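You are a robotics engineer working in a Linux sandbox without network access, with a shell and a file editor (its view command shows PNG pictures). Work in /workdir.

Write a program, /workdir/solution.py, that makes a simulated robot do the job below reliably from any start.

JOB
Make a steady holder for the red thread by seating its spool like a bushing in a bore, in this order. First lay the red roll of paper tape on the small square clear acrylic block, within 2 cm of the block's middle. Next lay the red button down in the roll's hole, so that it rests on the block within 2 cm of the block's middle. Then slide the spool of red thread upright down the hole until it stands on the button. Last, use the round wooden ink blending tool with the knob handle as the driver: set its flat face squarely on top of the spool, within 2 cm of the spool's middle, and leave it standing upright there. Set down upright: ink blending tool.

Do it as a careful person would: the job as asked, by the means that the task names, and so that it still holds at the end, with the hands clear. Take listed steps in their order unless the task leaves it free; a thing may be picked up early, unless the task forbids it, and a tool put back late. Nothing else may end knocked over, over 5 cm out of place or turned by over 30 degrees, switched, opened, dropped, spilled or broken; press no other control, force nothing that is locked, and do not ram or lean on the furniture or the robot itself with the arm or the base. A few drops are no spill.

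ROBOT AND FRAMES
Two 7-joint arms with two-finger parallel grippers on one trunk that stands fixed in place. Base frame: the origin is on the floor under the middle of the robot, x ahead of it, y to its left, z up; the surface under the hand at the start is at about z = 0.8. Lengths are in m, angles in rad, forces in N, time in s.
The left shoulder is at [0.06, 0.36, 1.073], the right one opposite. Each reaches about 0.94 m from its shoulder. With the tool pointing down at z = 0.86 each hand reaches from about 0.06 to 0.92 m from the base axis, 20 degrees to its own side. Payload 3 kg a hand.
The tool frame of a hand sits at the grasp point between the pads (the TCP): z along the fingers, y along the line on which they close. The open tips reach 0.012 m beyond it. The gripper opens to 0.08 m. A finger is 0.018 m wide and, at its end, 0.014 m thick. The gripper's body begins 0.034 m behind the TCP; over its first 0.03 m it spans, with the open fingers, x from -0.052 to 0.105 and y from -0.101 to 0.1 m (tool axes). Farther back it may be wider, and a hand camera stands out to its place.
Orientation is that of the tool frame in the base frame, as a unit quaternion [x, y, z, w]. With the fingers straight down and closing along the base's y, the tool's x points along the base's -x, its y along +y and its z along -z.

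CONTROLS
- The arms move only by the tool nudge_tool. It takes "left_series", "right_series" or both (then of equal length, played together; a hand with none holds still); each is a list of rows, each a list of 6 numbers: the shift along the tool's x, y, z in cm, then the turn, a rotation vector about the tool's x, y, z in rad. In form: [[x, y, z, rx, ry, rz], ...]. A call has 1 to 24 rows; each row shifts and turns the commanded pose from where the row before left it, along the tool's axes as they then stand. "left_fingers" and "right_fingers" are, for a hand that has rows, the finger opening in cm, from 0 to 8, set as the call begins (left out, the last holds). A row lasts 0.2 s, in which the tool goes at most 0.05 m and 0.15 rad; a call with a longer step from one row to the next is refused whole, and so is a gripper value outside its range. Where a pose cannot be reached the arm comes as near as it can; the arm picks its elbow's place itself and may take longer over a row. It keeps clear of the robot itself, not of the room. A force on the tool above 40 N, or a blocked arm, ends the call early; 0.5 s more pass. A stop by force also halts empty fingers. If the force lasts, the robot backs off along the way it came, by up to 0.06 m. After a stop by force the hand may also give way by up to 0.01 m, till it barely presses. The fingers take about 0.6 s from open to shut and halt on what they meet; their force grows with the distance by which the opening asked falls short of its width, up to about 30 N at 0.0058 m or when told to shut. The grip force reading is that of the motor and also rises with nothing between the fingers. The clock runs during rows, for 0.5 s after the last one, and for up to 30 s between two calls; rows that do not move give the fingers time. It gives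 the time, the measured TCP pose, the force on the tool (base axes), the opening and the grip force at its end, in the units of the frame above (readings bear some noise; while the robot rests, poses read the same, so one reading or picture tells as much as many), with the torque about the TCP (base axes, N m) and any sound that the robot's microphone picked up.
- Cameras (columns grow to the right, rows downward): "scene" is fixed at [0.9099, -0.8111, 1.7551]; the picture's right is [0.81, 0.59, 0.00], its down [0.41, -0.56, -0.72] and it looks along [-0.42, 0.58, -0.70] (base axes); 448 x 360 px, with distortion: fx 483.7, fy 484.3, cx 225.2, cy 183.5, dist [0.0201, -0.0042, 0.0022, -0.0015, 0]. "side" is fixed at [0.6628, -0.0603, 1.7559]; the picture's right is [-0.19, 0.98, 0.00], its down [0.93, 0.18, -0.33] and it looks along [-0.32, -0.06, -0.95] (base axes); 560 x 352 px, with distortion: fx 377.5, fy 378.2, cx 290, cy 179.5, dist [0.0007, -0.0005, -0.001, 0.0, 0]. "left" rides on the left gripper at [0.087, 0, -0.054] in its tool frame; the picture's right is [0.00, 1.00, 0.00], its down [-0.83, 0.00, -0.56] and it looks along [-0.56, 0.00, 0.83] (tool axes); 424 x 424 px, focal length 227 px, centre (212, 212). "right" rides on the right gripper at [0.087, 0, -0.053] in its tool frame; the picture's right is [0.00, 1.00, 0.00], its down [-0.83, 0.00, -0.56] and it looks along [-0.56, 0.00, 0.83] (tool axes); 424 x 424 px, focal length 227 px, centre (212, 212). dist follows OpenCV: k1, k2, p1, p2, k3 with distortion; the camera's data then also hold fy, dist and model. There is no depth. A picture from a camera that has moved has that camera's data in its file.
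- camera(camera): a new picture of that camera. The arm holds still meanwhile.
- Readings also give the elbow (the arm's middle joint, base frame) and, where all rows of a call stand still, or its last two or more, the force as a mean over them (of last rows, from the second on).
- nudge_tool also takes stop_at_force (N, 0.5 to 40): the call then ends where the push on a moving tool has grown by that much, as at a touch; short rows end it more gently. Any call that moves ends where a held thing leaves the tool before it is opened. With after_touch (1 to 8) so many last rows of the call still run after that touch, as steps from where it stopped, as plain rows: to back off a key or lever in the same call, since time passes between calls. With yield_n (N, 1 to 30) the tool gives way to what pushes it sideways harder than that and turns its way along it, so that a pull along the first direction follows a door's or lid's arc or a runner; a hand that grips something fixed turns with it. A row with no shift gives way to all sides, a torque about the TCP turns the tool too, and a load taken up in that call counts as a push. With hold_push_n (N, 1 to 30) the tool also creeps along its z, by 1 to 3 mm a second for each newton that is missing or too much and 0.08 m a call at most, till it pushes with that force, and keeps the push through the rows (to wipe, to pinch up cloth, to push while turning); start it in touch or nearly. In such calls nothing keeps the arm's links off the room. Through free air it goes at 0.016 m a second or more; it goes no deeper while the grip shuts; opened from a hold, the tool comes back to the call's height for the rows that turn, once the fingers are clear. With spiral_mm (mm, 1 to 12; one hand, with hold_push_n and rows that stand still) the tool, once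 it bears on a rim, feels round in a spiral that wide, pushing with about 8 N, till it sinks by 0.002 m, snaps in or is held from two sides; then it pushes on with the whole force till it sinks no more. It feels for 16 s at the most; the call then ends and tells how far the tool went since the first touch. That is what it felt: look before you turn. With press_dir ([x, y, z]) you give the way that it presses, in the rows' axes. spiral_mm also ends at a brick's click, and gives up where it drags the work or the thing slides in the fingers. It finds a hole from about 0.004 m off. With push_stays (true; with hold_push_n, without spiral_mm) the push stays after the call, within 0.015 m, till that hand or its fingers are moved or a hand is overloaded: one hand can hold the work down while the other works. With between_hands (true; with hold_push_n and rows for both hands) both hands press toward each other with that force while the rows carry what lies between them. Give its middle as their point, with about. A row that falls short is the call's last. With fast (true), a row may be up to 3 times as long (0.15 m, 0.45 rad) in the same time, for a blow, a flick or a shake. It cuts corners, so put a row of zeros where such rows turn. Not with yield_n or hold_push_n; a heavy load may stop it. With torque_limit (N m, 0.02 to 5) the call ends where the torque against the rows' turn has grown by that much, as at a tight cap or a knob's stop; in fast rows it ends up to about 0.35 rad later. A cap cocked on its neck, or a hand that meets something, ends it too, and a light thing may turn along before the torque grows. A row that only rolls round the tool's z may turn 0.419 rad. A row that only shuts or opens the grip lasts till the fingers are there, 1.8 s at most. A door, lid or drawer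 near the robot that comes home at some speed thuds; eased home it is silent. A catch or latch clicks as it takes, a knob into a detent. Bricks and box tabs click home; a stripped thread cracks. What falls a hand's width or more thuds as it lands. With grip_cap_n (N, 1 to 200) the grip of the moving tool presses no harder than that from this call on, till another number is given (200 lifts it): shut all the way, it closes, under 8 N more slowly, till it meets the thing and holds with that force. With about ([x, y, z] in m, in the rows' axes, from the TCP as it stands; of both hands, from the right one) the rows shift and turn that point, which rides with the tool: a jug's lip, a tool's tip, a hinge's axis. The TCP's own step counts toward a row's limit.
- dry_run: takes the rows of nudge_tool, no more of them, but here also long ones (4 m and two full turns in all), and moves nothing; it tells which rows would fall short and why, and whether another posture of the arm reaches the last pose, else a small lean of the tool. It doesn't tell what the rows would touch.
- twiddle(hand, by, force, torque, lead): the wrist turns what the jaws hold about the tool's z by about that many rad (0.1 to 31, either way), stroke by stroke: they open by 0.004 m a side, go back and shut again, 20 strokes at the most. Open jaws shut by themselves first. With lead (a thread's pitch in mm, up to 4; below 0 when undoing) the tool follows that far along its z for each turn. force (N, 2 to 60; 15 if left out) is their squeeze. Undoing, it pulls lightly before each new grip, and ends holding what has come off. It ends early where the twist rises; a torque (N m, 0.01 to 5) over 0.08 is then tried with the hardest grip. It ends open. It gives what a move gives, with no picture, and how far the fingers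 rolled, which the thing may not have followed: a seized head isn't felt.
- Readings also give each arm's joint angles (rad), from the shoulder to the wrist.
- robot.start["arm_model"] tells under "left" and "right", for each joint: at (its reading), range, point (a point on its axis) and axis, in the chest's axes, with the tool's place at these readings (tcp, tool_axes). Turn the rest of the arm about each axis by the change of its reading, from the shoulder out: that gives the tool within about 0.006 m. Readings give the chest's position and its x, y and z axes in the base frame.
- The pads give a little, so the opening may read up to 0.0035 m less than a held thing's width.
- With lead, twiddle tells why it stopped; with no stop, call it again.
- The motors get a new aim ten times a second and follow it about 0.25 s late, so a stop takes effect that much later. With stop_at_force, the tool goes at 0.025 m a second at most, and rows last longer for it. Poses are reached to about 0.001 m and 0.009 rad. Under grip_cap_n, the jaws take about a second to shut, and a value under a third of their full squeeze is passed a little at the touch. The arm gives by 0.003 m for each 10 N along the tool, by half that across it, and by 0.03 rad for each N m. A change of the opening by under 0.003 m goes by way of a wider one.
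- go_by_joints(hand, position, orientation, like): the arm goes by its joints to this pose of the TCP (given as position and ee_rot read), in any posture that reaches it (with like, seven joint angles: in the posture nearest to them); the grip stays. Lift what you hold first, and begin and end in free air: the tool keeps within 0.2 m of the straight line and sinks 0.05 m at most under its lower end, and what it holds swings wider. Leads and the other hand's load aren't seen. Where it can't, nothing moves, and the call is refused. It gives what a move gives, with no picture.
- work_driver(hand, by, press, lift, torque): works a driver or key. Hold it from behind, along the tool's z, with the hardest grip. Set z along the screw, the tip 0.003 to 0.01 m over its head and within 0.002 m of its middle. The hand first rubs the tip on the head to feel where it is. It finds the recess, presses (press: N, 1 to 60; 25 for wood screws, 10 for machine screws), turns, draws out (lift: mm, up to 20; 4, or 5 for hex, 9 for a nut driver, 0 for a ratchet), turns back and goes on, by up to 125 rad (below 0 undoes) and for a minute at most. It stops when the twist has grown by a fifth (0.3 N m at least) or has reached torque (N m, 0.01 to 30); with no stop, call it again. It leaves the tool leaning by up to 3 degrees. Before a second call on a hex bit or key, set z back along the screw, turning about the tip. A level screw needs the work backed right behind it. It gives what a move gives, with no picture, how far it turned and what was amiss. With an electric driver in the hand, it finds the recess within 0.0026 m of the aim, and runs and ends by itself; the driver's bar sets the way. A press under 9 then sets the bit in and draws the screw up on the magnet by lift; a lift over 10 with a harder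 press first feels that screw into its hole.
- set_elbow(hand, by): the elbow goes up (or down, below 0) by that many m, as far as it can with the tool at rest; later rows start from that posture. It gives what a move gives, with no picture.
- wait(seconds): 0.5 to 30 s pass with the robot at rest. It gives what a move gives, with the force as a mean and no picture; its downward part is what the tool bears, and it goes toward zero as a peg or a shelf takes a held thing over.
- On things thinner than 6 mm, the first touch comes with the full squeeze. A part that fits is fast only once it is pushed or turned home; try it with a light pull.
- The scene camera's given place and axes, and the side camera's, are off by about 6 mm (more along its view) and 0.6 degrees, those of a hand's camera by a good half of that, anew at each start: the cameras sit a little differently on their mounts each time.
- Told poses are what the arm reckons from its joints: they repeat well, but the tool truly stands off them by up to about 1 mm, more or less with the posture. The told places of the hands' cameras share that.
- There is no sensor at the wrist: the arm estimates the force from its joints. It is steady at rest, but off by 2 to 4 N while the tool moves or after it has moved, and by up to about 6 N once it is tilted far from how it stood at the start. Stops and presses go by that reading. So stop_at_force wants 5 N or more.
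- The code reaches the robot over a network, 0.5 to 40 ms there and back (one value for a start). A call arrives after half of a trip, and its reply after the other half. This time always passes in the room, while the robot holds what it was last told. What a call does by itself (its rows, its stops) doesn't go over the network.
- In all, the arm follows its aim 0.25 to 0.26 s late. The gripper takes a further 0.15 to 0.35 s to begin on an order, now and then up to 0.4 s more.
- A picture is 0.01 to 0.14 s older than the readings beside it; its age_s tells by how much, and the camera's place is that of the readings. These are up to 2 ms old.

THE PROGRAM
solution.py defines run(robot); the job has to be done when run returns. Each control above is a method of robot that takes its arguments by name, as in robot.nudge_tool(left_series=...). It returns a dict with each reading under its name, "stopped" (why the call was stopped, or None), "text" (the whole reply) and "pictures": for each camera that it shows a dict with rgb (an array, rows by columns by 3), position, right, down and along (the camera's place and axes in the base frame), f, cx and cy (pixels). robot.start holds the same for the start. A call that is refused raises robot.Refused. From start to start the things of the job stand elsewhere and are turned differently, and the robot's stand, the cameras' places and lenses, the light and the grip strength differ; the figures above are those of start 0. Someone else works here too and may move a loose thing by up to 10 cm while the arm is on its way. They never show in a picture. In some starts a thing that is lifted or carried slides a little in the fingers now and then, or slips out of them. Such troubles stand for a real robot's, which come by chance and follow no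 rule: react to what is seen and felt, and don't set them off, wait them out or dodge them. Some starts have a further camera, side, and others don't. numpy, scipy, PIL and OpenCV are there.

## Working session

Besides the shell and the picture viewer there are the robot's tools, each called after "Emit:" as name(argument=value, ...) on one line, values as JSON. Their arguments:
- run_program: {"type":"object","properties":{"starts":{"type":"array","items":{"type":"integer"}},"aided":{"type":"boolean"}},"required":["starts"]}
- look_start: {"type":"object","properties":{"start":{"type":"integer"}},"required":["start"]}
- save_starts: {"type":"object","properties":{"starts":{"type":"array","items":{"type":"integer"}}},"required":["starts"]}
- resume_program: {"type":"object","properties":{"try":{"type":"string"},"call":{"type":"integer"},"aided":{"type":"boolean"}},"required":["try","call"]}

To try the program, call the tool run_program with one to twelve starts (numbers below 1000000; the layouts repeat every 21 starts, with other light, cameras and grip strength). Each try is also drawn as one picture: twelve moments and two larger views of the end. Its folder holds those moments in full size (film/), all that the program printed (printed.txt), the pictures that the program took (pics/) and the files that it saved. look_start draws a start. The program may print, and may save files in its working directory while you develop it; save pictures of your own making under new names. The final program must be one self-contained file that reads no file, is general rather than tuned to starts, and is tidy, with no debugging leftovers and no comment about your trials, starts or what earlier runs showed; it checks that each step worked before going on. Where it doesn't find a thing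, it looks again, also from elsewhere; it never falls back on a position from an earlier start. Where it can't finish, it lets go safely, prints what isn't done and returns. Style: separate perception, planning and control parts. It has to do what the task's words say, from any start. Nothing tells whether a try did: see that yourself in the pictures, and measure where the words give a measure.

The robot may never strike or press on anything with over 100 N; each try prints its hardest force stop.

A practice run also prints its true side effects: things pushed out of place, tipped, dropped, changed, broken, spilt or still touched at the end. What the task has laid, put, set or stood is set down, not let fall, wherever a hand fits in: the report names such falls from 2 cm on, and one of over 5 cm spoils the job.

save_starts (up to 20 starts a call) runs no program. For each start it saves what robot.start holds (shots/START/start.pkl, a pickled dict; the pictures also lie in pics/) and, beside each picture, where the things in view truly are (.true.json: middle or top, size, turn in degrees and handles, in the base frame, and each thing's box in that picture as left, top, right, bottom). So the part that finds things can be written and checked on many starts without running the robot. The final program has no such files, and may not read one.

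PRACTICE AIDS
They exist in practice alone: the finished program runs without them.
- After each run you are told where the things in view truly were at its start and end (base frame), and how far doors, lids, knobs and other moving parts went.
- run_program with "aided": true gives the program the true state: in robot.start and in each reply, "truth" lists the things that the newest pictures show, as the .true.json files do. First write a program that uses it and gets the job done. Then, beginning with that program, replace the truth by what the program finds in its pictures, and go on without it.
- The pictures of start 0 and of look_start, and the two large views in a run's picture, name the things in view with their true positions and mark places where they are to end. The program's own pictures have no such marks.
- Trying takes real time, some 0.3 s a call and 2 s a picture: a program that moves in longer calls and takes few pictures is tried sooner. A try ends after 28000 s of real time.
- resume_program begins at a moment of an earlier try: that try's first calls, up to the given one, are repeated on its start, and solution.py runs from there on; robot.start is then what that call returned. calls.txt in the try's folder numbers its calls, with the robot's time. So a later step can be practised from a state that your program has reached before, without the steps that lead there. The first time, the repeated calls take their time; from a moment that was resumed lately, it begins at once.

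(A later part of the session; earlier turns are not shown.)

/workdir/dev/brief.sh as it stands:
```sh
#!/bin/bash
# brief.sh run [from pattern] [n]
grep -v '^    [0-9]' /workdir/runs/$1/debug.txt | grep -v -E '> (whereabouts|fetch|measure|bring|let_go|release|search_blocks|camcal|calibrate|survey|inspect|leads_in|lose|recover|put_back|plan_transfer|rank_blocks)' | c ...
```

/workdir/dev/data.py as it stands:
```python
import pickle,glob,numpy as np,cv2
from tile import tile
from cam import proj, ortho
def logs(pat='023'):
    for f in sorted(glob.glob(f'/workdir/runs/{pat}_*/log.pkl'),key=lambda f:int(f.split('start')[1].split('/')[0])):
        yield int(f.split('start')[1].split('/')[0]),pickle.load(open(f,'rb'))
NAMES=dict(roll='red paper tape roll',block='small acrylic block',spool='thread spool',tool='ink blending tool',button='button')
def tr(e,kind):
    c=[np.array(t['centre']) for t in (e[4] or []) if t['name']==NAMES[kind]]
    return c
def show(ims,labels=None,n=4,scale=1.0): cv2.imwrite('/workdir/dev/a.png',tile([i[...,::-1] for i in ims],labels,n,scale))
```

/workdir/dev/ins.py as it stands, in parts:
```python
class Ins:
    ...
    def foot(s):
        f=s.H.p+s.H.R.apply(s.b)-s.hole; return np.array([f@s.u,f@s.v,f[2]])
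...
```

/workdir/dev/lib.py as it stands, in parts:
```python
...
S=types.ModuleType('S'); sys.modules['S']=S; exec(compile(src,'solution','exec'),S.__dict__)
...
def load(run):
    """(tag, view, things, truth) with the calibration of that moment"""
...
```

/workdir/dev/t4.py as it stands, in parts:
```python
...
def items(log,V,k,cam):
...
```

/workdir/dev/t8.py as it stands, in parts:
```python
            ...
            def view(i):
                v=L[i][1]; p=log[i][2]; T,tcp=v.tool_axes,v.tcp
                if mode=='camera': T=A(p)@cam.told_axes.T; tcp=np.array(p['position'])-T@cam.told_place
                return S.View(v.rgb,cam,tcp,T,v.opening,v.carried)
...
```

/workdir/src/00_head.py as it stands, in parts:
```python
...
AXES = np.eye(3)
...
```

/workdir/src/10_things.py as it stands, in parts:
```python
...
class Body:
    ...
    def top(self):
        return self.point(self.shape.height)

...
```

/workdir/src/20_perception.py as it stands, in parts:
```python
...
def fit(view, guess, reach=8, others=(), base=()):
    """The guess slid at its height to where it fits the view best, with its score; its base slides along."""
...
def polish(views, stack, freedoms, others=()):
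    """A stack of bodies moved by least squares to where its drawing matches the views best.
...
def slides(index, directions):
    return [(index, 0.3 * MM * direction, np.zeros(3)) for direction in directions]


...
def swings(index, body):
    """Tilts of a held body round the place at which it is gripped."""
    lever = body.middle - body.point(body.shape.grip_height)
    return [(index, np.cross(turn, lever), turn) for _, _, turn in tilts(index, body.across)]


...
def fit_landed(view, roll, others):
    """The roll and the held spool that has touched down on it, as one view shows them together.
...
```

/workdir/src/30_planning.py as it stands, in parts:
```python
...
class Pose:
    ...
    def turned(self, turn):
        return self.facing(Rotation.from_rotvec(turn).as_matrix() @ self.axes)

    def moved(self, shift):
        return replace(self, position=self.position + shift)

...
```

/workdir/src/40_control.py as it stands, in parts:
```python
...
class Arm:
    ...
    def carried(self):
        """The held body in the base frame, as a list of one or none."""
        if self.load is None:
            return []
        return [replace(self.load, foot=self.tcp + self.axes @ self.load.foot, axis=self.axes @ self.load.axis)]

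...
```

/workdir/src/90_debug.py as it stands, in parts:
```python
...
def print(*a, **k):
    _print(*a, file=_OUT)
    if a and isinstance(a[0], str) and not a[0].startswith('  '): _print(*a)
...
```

Emit:
run_program(starts=[110,111,112,113,114,115,116,117,118,119], aided=true)

```text
start 110: the program ran to its end; ended at 335 s after 170 calls; force stops 0; side effects: none; picture: runs/046_start110/film.png
truly, at the start (base frame, m): red paper tape roll middle [0.449, -0.205, 0.807], turned 91.0 degrees; small acrylic block middle [0.612, -0.058, 0.809], turned -75.0 degrees; button middle [0.493, -0.133, 0.802], turned 178.0 degrees; thread spool middle [0.467, 0.376, 0.821], turned -129.0 degrees; ink blending tool middle [0.441, -0.08, 0.832], turned 130.0 degrees; large acrylic block middle [0.555, 0.225, 0.806], turned -82.0 degrees; white background card middle [0.57, 0.35, 0.8], turned -94.0 degrees; button middle [0.455, -0.25, 0.802], turned -90.0 degrees; medium silver snowflake middle [0.627, -0.048, 0.804], turned -88.0 degrees; white card panel middle [0.668, -0.055, 0.804], turned -129.0 degrees; large silver snowflake middle [0.684, -0.084, 0.804], turned -33.0 degrees; grid paper pad middle [0.674, -0.061, 0.802], turned -90.0 degrees; cream note card middle [0.655, 0.225, 0.8], turned -87.0 degrees; small silver snowflake middle [0.669, -0.017, 0.804], turned -67.0 degrees; art brush middle [0.515, 0.57, 0.805], turned -88.0 degrees; teal sparkle pen middle [0.527, -0.415, 0.806], turned 92.0 degrees
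truly, at the end (base frame, m): red paper tape roll middle [0.614, -0.061, 0.822], turned -91.0 degrees; small acrylic block middle [0.613, -0.058, 0.809], turned -75.0 degrees; button middle [0.614, -0.061, 0.816], turned 55.0 degrees; thread spool middle [0.614, -0.061, 0.85], turned 100.0 degrees; ink blending tool middle [0.615, -0.061, 0.904], turned 51.0 degrees; fine-tip glue bottle middle [0.455, -0.45, 0.812], turned -90.0 degrees; art brush middle [0.515, 0.57, 0.805], turned -88.0 degrees; die press crank middle [0.647, -0.695, 0.926], turned to 0.0 degrees (shut 0.0, open 1440.0); glue nozzle middle [0.495, -0.45, 0.812], turned -90.0 degrees; medium snowflake die middle [0.545, -0.575, 0.8], turned -90.0 degrees; gold glitter card middle [0.545, -0.68, 0.8], turned -86.0 degrees; teal pen cap middle [0.529, -0.47, 0.806], turned 92.0 degrees; red square card middle [0.545, -0.785, 0.8], turned -93.0 degrees; silver pen cap middle [0.569, -0.474, 0.806], turned 95.0 degrees; teal sparkle pen middle [0.527, -0.415, 0.806], turned 92.0 degrees; gold pen cap middle [0.608, -0.477, 0.806], turned 98.0 degrees
truly, parts that move: third advent drawer slides from 0 (shut) to 92 (open) mm: 0 at the start, 0 to 0 on the way, 0 at the end; second advent drawer slides from 0 (shut) to 92 (open) mm: 0 at the start, 0 to 0 on the way, 0 at the end; star punch button slides from 0 (shut) to 8 (open) mm: -0 at the start, -0 to -0 on the way, -0 at the end; die press crank turns from 0 (shut) to 1440 (open) degrees: 0 at the start, 0 to 0 on the way, 0 at the end
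Trouble: the tape roll slipped out of the fingers
Not done: the spool does not stand on the button: it stopped in the roll's hole about 11 mm above it and was not forced
cpu 28

start 111: the program ran to its end; ended at 292 s after 153 calls; force stops 0; side effects: none; picture: runs/046_start111/film.png
truly, at the start (base frame, m): red paper tape roll middle [0.317, -0.061, 0.807], turned 175.0 degrees; small acrylic block middle [0.612, -0.058, 0.809], turned -75.0 degrees; button middle [0.274, -0.264, 0.802], turned 49.0 degrees; thread spool middle [0.362, 0.291, 0.821], turned -41.0 degrees; ink blending tool middle [0.389, 0.189, 0.832], turned 159.0 degrees; large acrylic block middle [0.555, 0.225, 0.806], turned -82.0 degrees; white background card middle [0.57, 0.35, 0.8], turned -94.0 degrees; medium silver snowflake middle [0.627, -0.047, 0.804], turned -88.0 degrees; large silver snowflake middle [0.684, -0.084, 0.804], turned -33.0 degrees; white card panel middle [0.668, -0.055, 0.804], turned -129.0 degrees; grid paper pad middle [0.674, -0.061, 0.802], turned -90.0 degrees; small silver snowflake middle [0.669, -0.017, 0.804], turned -67.0 degrees; cream note card middle [0.655, 0.225, 0.8], turned -87.0 degrees; button middle [0.455, -0.25, 0.802], turned -90.0 degrees; noel stamp middle [0.735, 0.32, 0.813], turned -100.0 degrees; aqua snowflake middle [0.782, -0.228, 0.817], turned -77.0 degrees
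truly, at the end (base frame, m): red paper tape roll middle [0.615, -0.06, 0.822], turned 106.0 degrees; small acrylic block middle [0.613, -0.058, 0.809], turned -75.0 degrees; button middle [0.615, -0.061, 0.816], turned -6.0 degrees; thread spool middle [0.615, -0.06, 0.85], turned -165.0 degrees; ink blending tool middle [0.616, -0.06, 0.904], turned -143.0 degrees; art brush middle [0.515, 0.57, 0.805], turned -88.0 degrees; fine-tip glue bottle middle [0.455, -0.45, 0.812], turned -90.0 degrees; die press crank middle [0.647, -0.695, 0.926], turned to 0.0 degrees (shut 0.0, open 1440.0); glue nozzle middle [0.495, -0.45, 0.812], turned -90.0 degrees; medium snowflake die middle [0.545, -0.575, 0.8], turned -90.0 degrees; gold glitter card middle [0.545, -0.68, 0.8], turned -86.0 degrees; teal pen cap middle [0.529, -0.47, 0.806], turned 92.0 degrees; powdered gift tag middle [0.6, 0.65, 0.8], turned -96.0 degrees; red square card middle [0.545, -0.785, 0.8], turned -93.0 degrees; silver pen cap middle [0.569, -0.474, 0.806], turned 95.0 degrees; teal sparkle pen middle [0.527, -0.414, 0.806], turned 92.0 degrees
truly, parts that move: third advent drawer slides from 0 (shut) to 92 (open) mm: 0 at the start, 0 to 0 on the way, 0 at the end; second advent drawer slides from 0 (shut) to 92 (open) mm: 0 at the start, 0 to 0 on the way, 0 at the end; die press crank turns from 0 (shut) to 1440 (open) degrees: 0 at the start, 0 to 0 on the way, 0 at the end
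Not done: the spool does not stand on the button: it stopped in the roll's hole about 10 mm above it and was not forced
cpu 23

start 112: the program ran to its end; ended at 261 s after 131 calls; force stops 0; side effects: none; picture: runs/046_start112/film.png
truly, at the start (base frame, m): red paper tape roll middle [0.598, 0.025, 0.807], turned 89.0 degrees; small acrylic block middle [0.862, 0.042, 0.809], turned -75.0 degrees; button middle [0.57, -0.231, 0.802], turned 48.0 degrees; thread spool middle [0.627, 0.212, 0.821], turned -163.0 degrees; ink blending tool middle [0.536, 0.088, 0.832], turned -68.0 degrees; button middle [0.705, -0.15, 0.802], turned -90.0 degrees; fine-tip glue bottle middle [0.705, -0.35, 0.812], turned -90.0 degrees; glue nozzle middle [0.745, -0.35, 0.812], turned -90.0 degrees; teal sparkle pen middle [0.777, -0.315, 0.806], turned 92.0 degrees; silver sparkle pen middle [0.814, -0.318, 0.806], turned 95.0 degrees; teal pen cap middle [0.779, -0.37, 0.806], turned 92.0 degrees; gold sparkle pen middle [0.851, -0.322, 0.806], turned 98.0 degrees; large acrylic block middle [0.805, 0.325, 0.806], turned -82.0 degrees; silver pen cap middle [0.819, -0.374, 0.806], turned 95.0 degrees; wax picker middle [0.885, -0.297, 0.804], turned -3.0 degrees; gold pen cap middle [0.858, -0.377, 0.806], turned 98.0 degrees
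truly, at the end (base frame, m): red paper tape roll middle [0.863, 0.041, 0.822], turned -81.0 degrees; small acrylic block middle [0.863, 0.042, 0.809], turned -75.0 degrees; button middle [0.861, 0.041, 0.816], turned -105.0 degrees; thread spool middle [0.863, 0.041, 0.85], turned 10.0 degrees; ink blending tool middle [0.862, 0.041, 0.904], turned 120.0 degrees
Not done: the spool does not stand on the button: it stopped in the roll's hole about 12 mm above it and was not forced
cpu 29

start 113: the program ran to its end; ended at 317 s after 171 calls; force stops 0; side effects: none; picture: runs/046_start113/film.png
truly, at the start (base frame, m): red paper tape roll middle [0.478, -0.038, 0.807], turned -151.0 degrees; small acrylic block middle [0.612, -0.008, 0.809], turned -75.0 degrees; button middle [0.444, -0.302, 0.802], turned 157.0 degrees; thread spool middle [0.444, 0.068, 0.821], turned -31.0 degrees; ink blending tool middle [0.381, -0.065, 0.832], turned 173.0 degrees; large acrylic block middle [0.555, 0.275, 0.806], turned -82.0 degrees; button middle [0.455, -0.2, 0.802], turned -90.0 degrees; cream note card middle [0.655, 0.275, 0.8], turned -87.0 degrees; teal sparkle pen middle [0.527, -0.364, 0.806], turned 92.0 degrees; medium silver snowflake middle [0.627, 0.003, 0.804], turned -88.0 degrees; small silver snowflake middle [0.669, 0.033, 0.804], turned -67.0 degrees; silver sparkle pen middle [0.564, -0.368, 0.806], turned 95.0 degrees; glue nozzle middle [0.495, -0.4, 0.812], turned -90.0 degrees; fine-tip glue bottle middle [0.455, -0.4, 0.812], turned -90.0 degrees; gold sparkle pen middle [0.601, -0.372, 0.806], turned 98.0 degrees; white card panel middle [0.668, -0.005, 0.804], turned -129.0 degrees
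truly, at the end (base frame, m): red paper tape roll middle [0.615, -0.009, 0.822], turned -126.0 degrees; small acrylic block middle [0.613, -0.008, 0.809], turned -75.0 degrees; button middle [0.615, -0.009, 0.816], turned 98.0 degrees; thread spool middle [0.614, -0.009, 0.85], turned -117.0 degrees; ink blending tool middle [0.616, -0.007, 0.904], turned 102.0 degrees; art brush middle [0.515, 0.62, 0.805], turned -88.0 degrees; die press crank middle [0.647, -0.645, 0.926], turned to 0.0 degrees (shut 0.0, open 1440.0); gold glitter card middle [0.545, -0.63, 0.8], turned -86.0 degrees; medium snowflake die middle [0.545, -0.525, 0.8], turned -90.0 degrees; fine-tip glue bottle middle [0.455, -0.4, 0.812], turned -90.0 degrees; red square card middle [0.545, -0.735, 0.8], turned -93.0 degrees; glue nozzle middle [0.495, -0.4, 0.812], turned -90.0 degrees; teal pen cap middle [0.529, -0.42, 0.806], turned 92.0 degrees; silver pen cap middle [0.569, -0.424, 0.806], turned 95.0 degrees
truly, parts that move: third advent drawer slides from 0 (shut) to 92 (open) mm: 0 at the start, 0 to 0 on the way, 0 at the end; star punch button slides from 0 (shut) to 8 (open) mm: -0 at the start, -0 to -0 on the way, -0 at the end; die press crank turns from 0 (shut) to 1440 (open) degrees: 0 at the start, 0 to 0 on the way, 0 at the end
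Not done: the spool does not stand on the button: it stopped in the roll's hole about 12 mm above it and was not forced
cpu 27

start 114: the program ran to its end; ended at 924 s after 491 calls; force stops 0; side effects: none; picture: runs/046_start114/film.png
truly, at the start (base frame, m): red paper tape roll middle [0.386, -0.15, 0.807], turned 68.0 degrees; small acrylic block middle [0.612, -0.108, 0.809], turned -75.0 degrees; button middle [0.475, -0.349, 0.802], turned -122.0 degrees; thread spool middle [0.399, 0.083, 0.821], turned 161.0 degrees; ink blending tool middle [0.316, 0.11, 0.832], turned -61.0 degrees; button middle [0.455, -0.3, 0.802], turned -90.0 degrees; cream note card middle [0.655, 0.175, 0.8], turned -87.0 degrees; large acrylic block middle [0.555, 0.175, 0.806], turned -82.0 degrees; blue ink pad lid middle [0.755, 0.175, 0.812], turned -95.0 degrees; teal sparkle pen middle [0.527, -0.465, 0.806], turned 92.0 degrees; blue ink pad middle [0.755, 0.175, 0.807], turned -95.0 degrees; noel stamp middle [0.735, 0.27, 0.813], turned -100.0 degrees; fine-tip glue bottle middle [0.455, -0.5, 0.812], turned -90.0 degrees; silver sparkle pen middle [0.564, -0.468, 0.806], turned 95.0 degrees; glue nozzle middle [0.495, -0.5, 0.812], turned -90.0 degrees; white background card middle [0.57, 0.3, 0.8], turned -94.0 degrees
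truly, at the end (base frame, m): red paper tape roll middle [0.614, -0.109, 0.822], turned 142.0 degrees; small acrylic block middle [0.615, -0.106, 0.809], turned -75.0 degrees; button middle [0.615, -0.108, 0.816], turned -70.0 degrees; thread spool middle [0.614, -0.109, 0.85], turned -57.0 degrees; ink blending tool middle [0.615, -0.108, 0.904], turned -147.0 degrees; fine-tip glue bottle middle [0.455, -0.5, 0.812], turned -90.0 degrees; glue nozzle middle [0.495, -0.5, 0.812], turned -90.0 degrees; art brush middle [0.515, 0.52, 0.805], turned -88.0 degrees; teal pen cap middle [0.529, -0.52, 0.806], turned 92.0 degrees; medium snowflake die middle [0.545, -0.625, 0.8], turned -90.0 degrees; die press crank middle [0.647, -0.745, 0.926], turned to 0.0 degrees (shut 0.0, open 1440.0); gold glitter card middle [0.545, -0.73, 0.8], turned -86.0 degrees; silver pen cap middle [0.569, -0.524, 0.806], turned 95.0 degrees; teal sparkle pen middle [0.527, -0.465, 0.806], turned 92.0 degrees; powdered gift tag middle [0.6, 0.6, 0.8], turned -96.0 degrees; silver sparkle pen middle [0.564, -0.468, 0.806], turned 95.0 degrees
truly, parts that move: star punch button slides from 0 (shut) to 8 (open) mm: -0 at the start, -0 to -0 on the way, -0 at the end; second advent drawer slides from 0 (shut) to 92 (open) mm: 0 at the start, 0 to 0 on the way, 0 at the end; die press crank turns from 0 (shut) to 1440 (open) degrees: 0 at the start, 0 to 0 on the way, 0 at the end
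Trouble: the thread spool does not stand upright in the middle of the roll's hole
Trouble: the tape roll is no longer in its place
Trouble: the tape roll does not stand where it was set
Trouble: the red button could not be picked up
Not done: the spool does not stand on the button: it stopped in the roll's hole about 13 mm above it and was not forced
cpu 73

start 115: the program ran to its end; ended at 325 s after 171 calls; force stops 0; side effects: none; picture: runs/046_start115/film.png
truly, at the start (base frame, m): red paper tape roll middle [0.312, -0.089, 0.807], turned 141.0 degrees; small acrylic block middle [0.612, -0.008, 0.809], turned -75.0 degrees; button middle [0.375, -0.008, 0.802], turned -165.0 degrees; thread spool middle [0.413, 0.167, 0.821], turned -76.0 degrees; ink blending tool middle [0.42, 0.32, 0.832], turned 46.0 degrees; button middle [0.455, -0.2, 0.802], turned -90.0 degrees; large acrylic block middle [0.555, 0.275, 0.806], turned -82.0 degrees; medium silver snowflake middle [0.627, 0.003, 0.804], turned -88.0 degrees; white background card middle [0.57, 0.4, 0.8], turned -94.0 degrees; white card panel middle [0.668, -0.005, 0.804], turned -129.0 degrees; grid paper pad middle [0.674, -0.011, 0.802], turned -90.0 degrees; small silver snowflake middle [0.669, 0.033, 0.804], turned -67.0 degrees; large silver snowflake middle [0.684, -0.034, 0.804], turned -33.0 degrees; cream note card middle [0.655, 0.275, 0.8], turned -87.0 degrees; teal sparkle pen middle [0.527, -0.364, 0.806], turned 92.0 degrees; art brush middle [0.515, 0.62, 0.805], turned -88.0 degrees
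truly, at the end (base frame, m): red paper tape roll middle [0.615, -0.011, 0.822], turned 81.0 degrees; small acrylic block middle [0.613, -0.009, 0.809], turned -75.0 degrees; button middle [0.616, -0.011, 0.816], turned 120.0 degrees; thread spool middle [0.615, -0.011, 0.85], turned -169.0 degrees; ink blending tool middle [0.615, -0.01, 0.904], turned -71.0 degrees; art brush middle [0.515, 0.62, 0.805], turned -88.0 degrees; die press crank middle [0.647, -0.645, 0.926], turned to 0.0 degrees (shut 0.0, open 1440.0); gold glitter card middle [0.545, -0.63, 0.8], turned -86.0 degrees; medium snowflake die middle [0.545, -0.525, 0.8], turned -90.0 degrees; fine-tip glue bottle middle [0.455, -0.4, 0.812], turned -90.0 degrees; red square card middle [0.545, -0.735, 0.8], turned -93.0 degrees; glue nozzle middle [0.495, -0.4, 0.812], turned -90.0 degrees; teal pen cap middle [0.529, -0.42, 0.806], turned 92.0 degrees; silver pen cap middle [0.569, -0.424, 0.806], turned 95.0 degrees
truly, parts that move: third advent drawer slides from 0 (shut) to 92 (open) mm: 0 at the start, 0 to 0 on the way, 0 at the end; die press crank turns from 0 (shut) to 1440 (open) degrees: 0 at the start, 0 to 0 on the way, 0 at the end; star punch button slides from 0 (shut) to 8 (open) mm: -0 at the start, -0 to -0 on the way, -0 at the end
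Trouble: the tape roll slipped out of the fingers
Not done: the spool does not stand on the button: it stopped in the roll's hole about 13 mm above it and was not forced
cpu 31

start 116: the program ran to its end; ended at 322 s after 154 calls; force stops 0; side effects: none; picture: runs/046_start116/film.png
truly, at the start (base frame, m): red paper tape roll middle [0.453, -0.152, 0.807], turned 178.0 degrees; small acrylic block middle [0.662, -0.008, 0.809], turned -75.0 degrees; button middle [0.529, -0.237, 0.802], turned 15.0 degrees; thread spool middle [0.47, 0.342, 0.821], turned -110.0 degrees; ink blending tool middle [0.499, 0.271, 0.832], turned -133.0 degrees; medium silver snowflake middle [0.677, 0.003, 0.804], turned -88.0 degrees; button middle [0.505, -0.2, 0.802], turned -90.0 degrees; large silver snowflake middle [0.734, -0.034, 0.804], turned -33.0 degrees; white card panel middle [0.718, -0.005, 0.804], turned -129.0 degrees; grid paper pad middle [0.724, -0.011, 0.802], turned -90.0 degrees; small silver snowflake middle [0.719, 0.033, 0.804], turned -67.0 degrees; large acrylic block middle [0.605, 0.275, 0.806], turned -82.0 degrees; aqua snowflake middle [0.832, -0.178, 0.817], turned -77.0 degrees; scratched cutting plate middle [0.851, -0.157, 0.814], turned -96.0 degrees; white background card middle [0.62, 0.4, 0.8], turned -94.0 degrees; practice card middle [0.856, -0.143, 0.816], turned -100.0 degrees
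truly, at the end (base frame, m): red paper tape roll middle [0.663, -0.01, 0.822], turned 109.0 degrees; small acrylic block middle [0.663, -0.008, 0.809], turned -75.0 degrees; button middle [0.664, -0.011, 0.816], turned -69.0 degrees; thread spool middle [0.663, -0.01, 0.85], turned -169.0 degrees; ink blending tool middle [0.663, -0.009, 0.904], turned 93.0 degrees; art brush middle [0.565, 0.62, 0.805], turned -88.0 degrees; fine-tip glue bottle middle [0.505, -0.4, 0.812], turned -90.0 degrees; gold glitter card middle [0.595, -0.63, 0.8], turned -86.0 degrees; die press crank middle [0.697, -0.645, 0.926], turned to 0.0 degrees (shut 0.0, open 1440.0); medium snowflake die middle [0.595, -0.525, 0.8], turned -90.0 degrees; red square card middle [0.595, -0.735, 0.8], turned -93.0 degrees; glue nozzle middle [0.545, -0.4, 0.812], turned -90.0 degrees; teal pen cap middle [0.579, -0.42, 0.806], turned 92.0 degrees
truly, parts that move: star punch button slides from 0 (shut) to 8 (open) mm: -0 at the start, -0 to -0 on the way, -0 at the end; die press crank turns from 0 (shut) to 1440 (open) degrees: 0 at the start, 0 to 0 on the way, 0 at the end
Trouble: the blending tool slipped out of the fingers
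Not done: the spool does not stand on the button: it stopped in the roll's hole about 12 mm above it and was not forced
cpu 67

start 117: the program ran to its end; ended at 263 s after 139 calls; force stops 0; side effects: none; picture: runs/046_start117/film.png
truly, at the start (base frame, m): red paper tape roll middle [0.351, -0.222, 0.807], turned -99.0 degrees; small acrylic block middle [0.612, -0.058, 0.809], turned -75.0 degrees; button middle [0.469, -0.198, 0.802], turned 61.0 degrees; thread spool middle [0.352, 0.154, 0.821], turned 98.0 degrees; ink blending tool middle [0.474, 0.296, 0.832], turned 38.0 degrees; button middle [0.455, -0.25, 0.802], turned -90.0 degrees; large acrylic block middle [0.555, 0.225, 0.806], turned -82.0 degrees; teal sparkle pen middle [0.527, -0.415, 0.806], turned 92.0 degrees; silver sparkle pen middle [0.564, -0.418, 0.806], turned 95.0 degrees; white background card middle [0.57, 0.35, 0.8], turned -94.0 degrees; gold sparkle pen middle [0.601, -0.422, 0.806], turned 98.0 degrees; glue nozzle middle [0.495, -0.45, 0.812], turned -90.0 degrees; wax picker middle [0.635, -0.397, 0.804], turned -3.0 degrees; fine-tip glue bottle middle [0.455, -0.45, 0.812], turned -90.0 degrees; cream note card middle [0.655, 0.225, 0.8], turned -87.0 degrees; medium silver snowflake middle [0.627, -0.048, 0.804], turned -88.0 degrees
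truly, at the end (base frame, m): red paper tape roll middle [0.616, -0.061, 0.822], turned -163.0 degrees; small acrylic block middle [0.613, -0.058, 0.809], turned -75.0 degrees; button middle [0.615, -0.061, 0.816], turned -12.0 degrees; thread spool middle [0.615, -0.061, 0.85], turned 6.0 degrees; ink blending tool middle [0.616, -0.06, 0.904], turned -80.0 degrees; art brush middle [0.515, 0.57, 0.805], turned -88.0 degrees; fine-tip glue bottle middle [0.455, -0.45, 0.812], turned -90.0 degrees; die press crank middle [0.647, -0.695, 0.926], turned to 0.0 degrees (shut 0.0, open 1440.0); glue nozzle middle [0.495, -0.45, 0.812], turned -90.0 degrees; medium snowflake die middle [0.545, -0.575, 0.8], turned -90.0 degrees; gold glitter card middle [0.545, -0.68, 0.8], turned -86.0 degrees; teal pen cap middle [0.529, -0.47, 0.806], turned 92.0 degrees; powdered gift tag middle [0.6, 0.65, 0.8], turned -96.0 degrees; red square card middle [0.545, -0.785, 0.8], turned -93.0 degrees; silver pen cap middle [0.569, -0.474, 0.806], turned 95.0 degrees; teal sparkle pen middle [0.527, -0.415, 0.806], turned 92.0 degrees
truly, parts that move: third advent drawer slides from 0 (shut) to 92 (open) mm: 0 at the start, 0 to 0 on the way, 0 at the end; second advent drawer slides from 0 (shut) to 92 (open) mm: 0 at the start, 0 to 0 on the way, 0 at the end; star punch button slides from 0 (shut) to 8 (open) mm: -0 at the start, -0 to -0 on the way, -0 at the end; die press crank turns from 0 (shut) to 1440 (open) degrees: 0 at the start, 0 to 0 on the way, 0 at the end
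Not done: the spool does not stand on the button: it stopped in the roll's hole about 12 mm above it and was not forced
cpu 24

start 118: the program ran to its end; ended at 353 s after 184 calls; force stops 0; side effects: none; picture: runs/046_start118/film.png
truly, at the start (base frame, m): red paper tape roll middle [0.415, -0.08, 0.807], turned 54.0 degrees; small acrylic block middle [0.712, -0.058, 0.809], turned -75.0 degrees; button middle [0.368, -0.225, 0.802], turned 15.0 degrees; thread spool middle [0.477, 0.347, 0.821], turned 139.0 degrees; ink blending tool middle [0.449, 0.15, 0.832], turned 44.0 degrees; button middle [0.555, -0.25, 0.802], turned -90.0 degrees; medium silver snowflake middle [0.727, -0.047, 0.804], turned -88.0 degrees; large silver snowflake middle [0.784, -0.084, 0.804], turned -33.0 degrees; teal sparkle pen middle [0.627, -0.414, 0.806], turned 92.0 degrees; silver sparkle pen middle [0.664, -0.418, 0.806], turned 95.0 degrees; white card panel middle [0.768, -0.055, 0.804], turned -129.0 degrees; wax picker middle [0.735, -0.397, 0.804], turned -3.0 degrees; gold sparkle pen middle [0.701, -0.422, 0.806], turned 98.0 degrees; grid paper pad middle [0.774, -0.061, 0.802], turned -90.0 degrees; aqua snowflake middle [0.882, -0.228, 0.817], turned -77.0 degrees; small silver snowflake middle [0.769, -0.017, 0.804], turned -67.0 degrees
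truly, at the end (base frame, m): red paper tape roll middle [0.714, -0.06, 0.822], turned 131.0 degrees; small acrylic block middle [0.713, -0.058, 0.809], turned -75.0 degrees; button middle [0.715, -0.06, 0.816], turned 107.0 degrees; thread spool middle [0.714, -0.06, 0.85], turned 18.0 degrees; ink blending tool middle [0.714, -0.06, 0.904], turned 105.0 degrees; fine-tip glue bottle middle [0.555, -0.45, 0.812], turned -90.0 degrees; art brush middle [0.615, 0.57, 0.805], turned -88.0 degrees; glue nozzle middle [0.595, -0.45, 0.812], turned -90.0 degrees
truly, parts that move: star punch button slides from 0 (shut) to 8 (open) mm: -0 at the start, -0 to -0 on the way, -0 at the end
Not done: the spool does not stand on the button: it stopped in the roll's hole about 11 mm above it and was not forced
cpu 27

start 119: the program ran to its end; ended at 415 s after 204 calls; force stops 0; side effects: none; picture: runs/046_start119/film.png
truly, at the start (base frame, m): red paper tape roll middle [0.37, -0.2, 0.807], turned -168.0 degrees; small acrylic block middle [0.612, -0.008, 0.809], turned -75.0 degrees; button middle [0.462, -0.336, 0.802], turned 15.0 degrees; thread spool middle [0.496, 0.062, 0.821], turned 2.0 degrees; ink blending tool middle [0.383, 0.068, 0.832], turned -7.0 degrees; silver pen cap middle [0.569, -0.424, 0.806], turned 95.0 degrees; teal pen cap middle [0.529, -0.42, 0.806], turned 92.0 degrees; gold pen cap middle [0.608, -0.427, 0.806], turned 98.0 degrees; silver sparkle pen middle [0.564, -0.368, 0.806], turned 95.0 degrees; glue nozzle middle [0.495, -0.4, 0.812], turned -90.0 degrees; gold sparkle pen middle [0.601, -0.372, 0.806], turned 98.0 degrees; medium silver snowflake middle [0.627, 0.003, 0.804], turned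 -88.0 degrees; teal sparkle pen middle [0.527, -0.364, 0.806], turned 92.0 degrees; die press crank middle [0.647, -0.645, 0.926], turned to 0.0 degrees (shut 0.0, open 1440.0); large acrylic block middle [0.555, 0.275, 0.806], turned -82.0 degrees; wax picker middle [0.635, -0.347, 0.804], turned -3.0 degrees
truly, at the end (base frame, m): red paper tape roll middle [0.615, -0.009, 0.822], turned 127.0 degrees; small acrylic block middle [0.613, -0.008, 0.809], turned -75.0 degrees; button middle [0.615, -0.01, 0.816], turned 130.0 degrees; thread spool middle [0.615, -0.009, 0.85], turned -11.0 degrees; ink blending tool middle [0.615, -0.009, 0.904], turned 132.0 degrees; art brush middle [0.515, 0.62, 0.805], turned -88.0 degrees; die press crank middle [0.647, -0.645, 0.926], turned to 0.0 degrees (shut 0.0, open 1440.0); gold glitter card middle [0.545, -0.63, 0.8], turned -86.0 degrees; medium snowflake die middle [0.545, -0.525, 0.8], turned -90.0 degrees; fine-tip glue bottle middle [0.455, -0.4, 0.812], turned -90.0 degrees; red square card middle [0.545, -0.735, 0.8], turned -93.0 degrees; glue nozzle middle [0.495, -0.4, 0.812], turned -90.0 degrees; teal pen cap middle [0.529, -0.42, 0.806], turned 92.0 degrees; powdered gift tag middle [0.6, 0.7, 0.8], turned -96.0 degrees; silver pen cap middle [0.569, -0.424, 0.806], turned 95.0 degrees
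truly, parts that move: die press crank turns from 0 (shut) to 1440 (open) degrees: 0 at the start, 0 to 0 on the way, 0 at the end; third advent drawer slides from 0 (shut) to 92 (open) mm: 0 at the start, 0 to 0 on the way, 0 at the end
Trouble: the blending tool slipped out of the fingers
Not done: the spool does not stand on the button: it stopped in the roll's hole about 12 mm above it and was not forced
cpu 70
```

```bash
cd /workdir; dev/brief.sh 046_start114 'check_button' 150 | cut -c1-150
```

```text
  > check_button None 
  > make_room None 
  > triangulate thread spool[399.0, 82.7, 800.2]s0.98 
  > reach_down True 
  > grasp True 
      TRUE spool [ 0.589 -0.046  0.842] 4
  HAND thread spool true-believed (tool mm) [-6.6 -1.5  9.3] tilt 4
  > set_down thread spool[614.7, -108.4, 828.7]s1.00 
      TRUE roll [ 0.626 -0.138  0.819] 23
      TRUE block [ 0.613 -0.108  0.809] 1
      TRUE btn [ 0.626 -0.138  0.811] 33
      TRUE spool [ 0.613 -0.103  0.836] 2
  HAND thread spool true-believed (tool mm) [-6.1 -0.7 10.1] tilt 2
  > fit_landed [tape roll[614.4, -110.3, 813.7]s0.94, thread spool[617.5, -111.1, 829.3]ax[0.021, -0.153, 0.988]s0.98] 
  > set_down thread spool[615.3, -109.0, 828.7]s1.00 
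      TRUE roll [ 0.627 -0.139  0.818] 22
      TRUE block [ 0.613 -0.107  0.809] 0
      TRUE spool [ 0.61  -0.102  0.837] 8
  > fit_landed [tape roll[613.0, -105.8, 813.7]s0.94, thread spool[613.9, -109.8, 829.1]ax[-0.011, 0.019, 1.0]s0.98] 
      TRUE roll [ 0.628 -0.141  0.818] 19
      TRUE block [ 0.614 -0.106  0.809] 0
      TRUE btn [ 0.627 -0.139  0.806] 2
      TRUE spool [ 0.609 -0.098  0.837] 8
  > fit_landed [tape roll[614.4, -108.3, 813.7]s0.94, thread spool[612.7, -105.7, 829.1]ax[-0.007, 0.017, 1.0]s0.98] 
      TRUE roll [ 0.628 -0.142  0.817] 19
      TRUE spool [ 0.61  -0.1    0.837] 8
  > fit_landed [tape roll[614.3, -108.8, 813.7]s0.94, thread spool[614.3, -108.0, 829.1]ax[-0.004, 0.016, 1.0]s0.98] 
  > seat_spool None 
      TRUE spool [ 0.611 -0.104  0.836] 0
  > triangulate thread spool[611.8, -103.8, 814.5]s0.99 
  > fit_stack [tape roll[616.8, -113.8, 813.7]s0.94, thread spool[611.7, -103.8, 814.4]s0.99] 
  !! check_spool the thread spool does not stand upright in the middle of the roll's hole
  !! go_on the thread spool does not stand upright in the middle of the roll's hole
Trouble: the thread spool does not stand upright in the middle of the roll's hole
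  > take_stock None 
  > make_room None 
  > triangulate thread spool[611.5, -103.6, 814.3]s0.94 
  > reach_down True 
  > grasp True 
      TRUE spool [ 0.594 -0.057  0.848] 0
  HAND thread spool true-believed (tool mm) [-0.   0.5  2. ] tilt 0
      TRUE spool [ 0.594 -0.057  0.883] 0
  HAND thread spool true-believed (tool mm) [-0.4  0.   2.1] tilt 0
      TRUE spool [ 0.594 -0.057  0.918] 0
  HAND thread spool true-believed (tool mm) [-0.4  0.3  2.1] tilt 0
  !! fetch_for the tape roll is no longer in its place
  !! seat_spool the tape roll is no longer in its place
  !! go_on the tape roll is no longer in its place
Trouble: the tape roll is no longer in its place
  > take_stock None 
  > set_down thread spool[399.2, 82.9, 800.0]s1.00 
      TRUE spool [0.399 0.083 0.821] 0
  > triangulate None 
  > triangulate None 
  > triangulate None 
  !! inspect the tape roll does not stand where it was set
  !! check_roll the tape roll does not stand where it was set
  !! go_on the tape roll does not stand where it was set
Trouble: the tape roll does not stand where it was set
  > take_stock None 
  > find_block [617.0, -114.8, 812.0] 
  > triangulate None 
  > triangulate None 
  > triangulate None 
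  > rank [red button[430.6, 54.8, 829.0]s0.58, red button[407.2, 74.6, 814.0]s0.57, red button[385.4, 93.1, 800.0]s0.57, red button[1032.8, -127.4, 80
  > rank [red button[625.4, -145.6, 829.0]s0.62, red button[401.5, 88.5, 800.0]s0.60, red button[635.6, -132.8, 814.0]s0.56, red button[967.9, 69.1, 8
  > triangulate None 
  > triangulate None 
  > triangulate None 
  > rank [red button[431.1, 50.9, 829.0]s0.57, red button[407.2, 73.9, 814.0]s0.57, red button[618.8, -142.7, 807.0]s0.57, red button[396.1, 84.6, 807
  > triangulate None 
  > triangulate None 
  > triangulate None 
  > rank [red button[626.9, -143.1, 814.0]s0.62, red button[401.7, 88.4, 800.0]s0.60, red button[611.5, -144.3, 829.0]s0.59, red button[964.4, 51.8, 8
  > triangulate None 
  > triangulate None 
  > triangulate None 
  > triangulate None 
  > triangulate None 
  > triangulate None 
  > rank [red button[397.4, 76.2, 814.0]s0.67, red button[626.3, -146.6, 829.0]s0.60, red button[964.8, 53.0, 829.0]s0.53, red button[611.0, -145.4, 8
  > triangulate None 
  > triangulate None 
  > triangulate None 
  > triangulate None 
  > triangulate None 
  > triangulate None 
  > rank [red button[401.8, 88.1, 800.0]s0.61, red button[620.1, -141.5, 814.0]s0.59, red button[635.3, -133.2, 814.0]s0.58, red button[606.2, -135.5,
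  > triangulate None 
  > triangulate None 
  > triangulate None 
  > triangulate None 
  > triangulate None 
  > triangulate None 
  !! fetch the red button could not be picked up
  !! set_aside the red button could not be picked up
  !! make_room the red button could not be picked up
  !! lay_roll the red button could not be picked up
  !! go_on the red button could not be picked up
Trouble: the red button could not be picked up
  > take_stock None 
  > find_block [616.9, -113.7, 812.0] 
  > make_room None 
  > rank [tape roll[629.6, -141.9, 807.0]s0.67] 
  > triangulate tape roll[627.6, -139.2, 809.5]ax[0.072, -0.31, 0.948]s0.89 
  > reach_down True 
  > grasp True 
      TRUE roll [ 0.593 -0.059  0.841] 1
  HAND tape roll true-believed (tool mm) [ 0.1 -0.2 -0.9] tilt 1
      TRUE roll [ 0.592 -0.059  0.876] 1
  HAND tape roll true-believed (tool mm) [-0.   0.3 -1.1] tilt 1
  > set_down tape roll[617.6, -113.3, 812.0]s1.00 
  > lay_roll None 
      TRUE roll [ 0.617 -0.113  0.822] 0
      TRUE block [ 0.615 -0.106  0.809] 0
  > triangulate tape roll[617.2, -112.6, 812.9]s0.80 
  > check_roll None 
  > make_room None 
  > triangulate None 
  > triangulate None 
  > triangulate None 
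  > rank [red button[626.6, -137.8, 800.0]s0.64, red button[1028.6, -126.7, 807.0]s0.59, red button[1005.0, -122.0, 814.0]s0.59, red button[430.2, 51.
  > rank [red button[397.1, 76.1, 814.0]s0.67, red button[622.5, -126.6, 800.0]s0.67, red button[625.9, -144.1, 829.0]s0.67, red button[968.5, 54.0, 8
  > triangulate None 
  > triangulate None 
  > triangulate red button[627.1, -138.9, 804.1]s0.98 
  > grasp False 
  > triangulate None 
  > triangulate None 
  > triangulate red button[627.5, -138.8, 804.0]s0.97 
  > reach_down True 
  > grasp True 
      TRUE roll [ 0.614 -0.109  0.822] 0
      TRUE btn [ 0.578 -0.16   0.831] 2
  HAND red button true-believed (tool mm) [ 0.1  0.3 -0.2] tilt 2
  > lay_button None 
  > button_in_hole True 
  > check_button None 
  > make_room None 
  > triangulate thread spool[399.0, 82.9, 799.9]s0.99 
  > reach_down True 
  > grasp True 
      TRUE spool [ 0.576 -0.154  0.851] 0
  HAND thread spool true-believed (tool mm) [0.1 0.3 0. ] tilt 0
  > set_down thread spool[613.8, -109.0, 827.9]s1.00 
      TRUE spool [ 0.614 -0.109  0.85 ] 0
  HAND thread spool true-believed (tool mm) [0.1 0.2 0.4] tilt 0
  > fit_landed [tape roll[613.7, -108.9, 812.9]s0.91, thread spool[613.6, -109.1, 828.3]ax[-0.023, -0.01, 1.0]s0.99] 
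  > seat_spool None 
  > triangulate thread spool[613.9, -108.8, 828.8]s0.99 
```

```bash
cd /workdir/dev; cat > t55.py <<'E'
from lib import *
from dataclasses import replace
import multiprocessing as mp
def coarse(view, roll, others):
    spool = view.carried[0]
    spool = spool.moved(S.UP * (roll.top[2] + S.CONTACT_GAP - spool.foot[2]))
    spool = S.fit(view, spool, 18)
    return S.polish([view], [roll, spool], S.slides(0, S.AXES[:2]) + S.slides(1, S.AXES[:2]) + S.swings(1, spool), others)
def job(d):
    L=load(d.split('/')[-2]); out=[]
    for tag,v,th,tr in L:
        if tag.endswith('go_on/seat_spool'):
            roll=th['tape roll']; oth=[b for k,b in th.items() if k!='tape roll']
            c0=v.carried[0]
            r0,s0=S.fit_landed(v,roll,oth); ref=s0.foot-r0.foot
            line=f"{d.split('/')[-2]} ref {ref[:2]*1000} "
            for sh,tl in (((0,0),0),((.007,0),.07),((-.007,0),-.07),((-.007,.001),.1),((.004,0),-.12)):
                v.carried=[c0.moved(v.tool_axes@np.array([*sh,0])).turned(tl*v.tool_axes[:,1])]
                e=[]
                for f in (S.fit_landed,coarse):
                    r,s=f(v,roll,oth); e.append(np.linalg.norm((s.foot-r.foot-ref)[:2])*1000)
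                line+=f'| {e[0]:.1f} {e[1]:.1f} '
            return line
with mp.Pool(4) as p:
    for l in p.map(job,sorted(sum([glob.glob(f'/workdir/runs/{p}*/log.pkl') for p in ('040','046')],[]))): print(l)
E
OMP_NUM_THREADS=1 python3 t55.py
```

```text
040_start15 ref [-0.41 -0.83] | 0.0 0.0 | 0.1 0.1 | 0.1 0.1 | 0.2 0.2 | 0.3 0.3 
040_start16 ref [-0.   -0.09] | 0.0 0.0 | 0.1 0.1 | 0.1 0.1 | 0.2 0.2 | 0.3 0.3 
040_start17 ref [-1.18 -0.13] | 0.0 0.0 | 0.1 0.1 | 0.1 0.1 | 0.2 0.2 | 0.3 0.3 
040_start19 ref [0.35 0.16] | 0.0 0.0 | 0.1 0.1 | 0.1 0.1 | 0.2 0.2 | 0.3 0.3 
040_start2 ref [-0.2   0.09] | 0.0 0.0 | 0.1 0.1 | 0.1 0.1 | 0.2 0.2 | 0.3 0.3 
040_start20 ref [-0.13 -0.05] | 0.0 0.0 | 0.1 0.0 | 0.1 0.1 | 0.1 0.1 | 0.3 0.3 
040_start3 ref [-0.26 -0.27] | 0.0 0.0 | 0.1 0.1 | 0.1 0.1 | 0.1 0.1 | 0.3 0.3 
046_start110 ref [-0.02 -0.26] | 0.0 0.0 | 0.1 0.1 | 0.1 0.1 | 0.2 0.2 | 0.3 0.3 
046_start111 ref [0.19 0.03] | 0.0 0.0 | 0.1 0.1 | 0.1 0.1 | 0.2 0.2 | 0.3 0.2 
046_start112 ref [-0.41 -0.22] | 0.0 0.0 | 0.0 0.1 | 0.1 0.1 | 0.1 0.1 | 0.1 0.1 
046_start113 ref [-0.61  0.99] | 0.0 0.1 | 0.1 0.1 | 0.1 0.2 | 0.2 0.2 | 0.4 0.4 
046_start114 ref [ 3.12 -0.81] | 0.0 4.6 | 3.9 8.0 | 2.4 4.2 | 1.6 4.0 | 4.1 4.1 
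046_start115 ref [-0.83  0.47] | 0.0 0.0 | 0.1 0.0 | 0.2 0.1 | 0.1 0.1 | 0.3 0.3 
046_start116 ref [ 0.28 -0.18] | 0.0 0.0 | 0.1 0.1 | 0.1 0.1 | 0.2 0.2 | 0.3 0.3 
046_start117 ref [-0.18 -0.55] | 0.0 0.0 | 0.1 0.0 | 0.1 0.1 | 0.2 0.1 | 0.3 0.3 
046_start118 ref [0.17 0.52] | 0.0 0.0 | 0.1 0.1 | 0.1 0.1 | 0.2 0.2 | 0.3 0.3 
046_start119 ref [ 0.2  -0.05] | 0.0 0.0 | 0.1 0.1 | 0.1 0.1 | 0.2 0.2 | 0.3 0.3 
```

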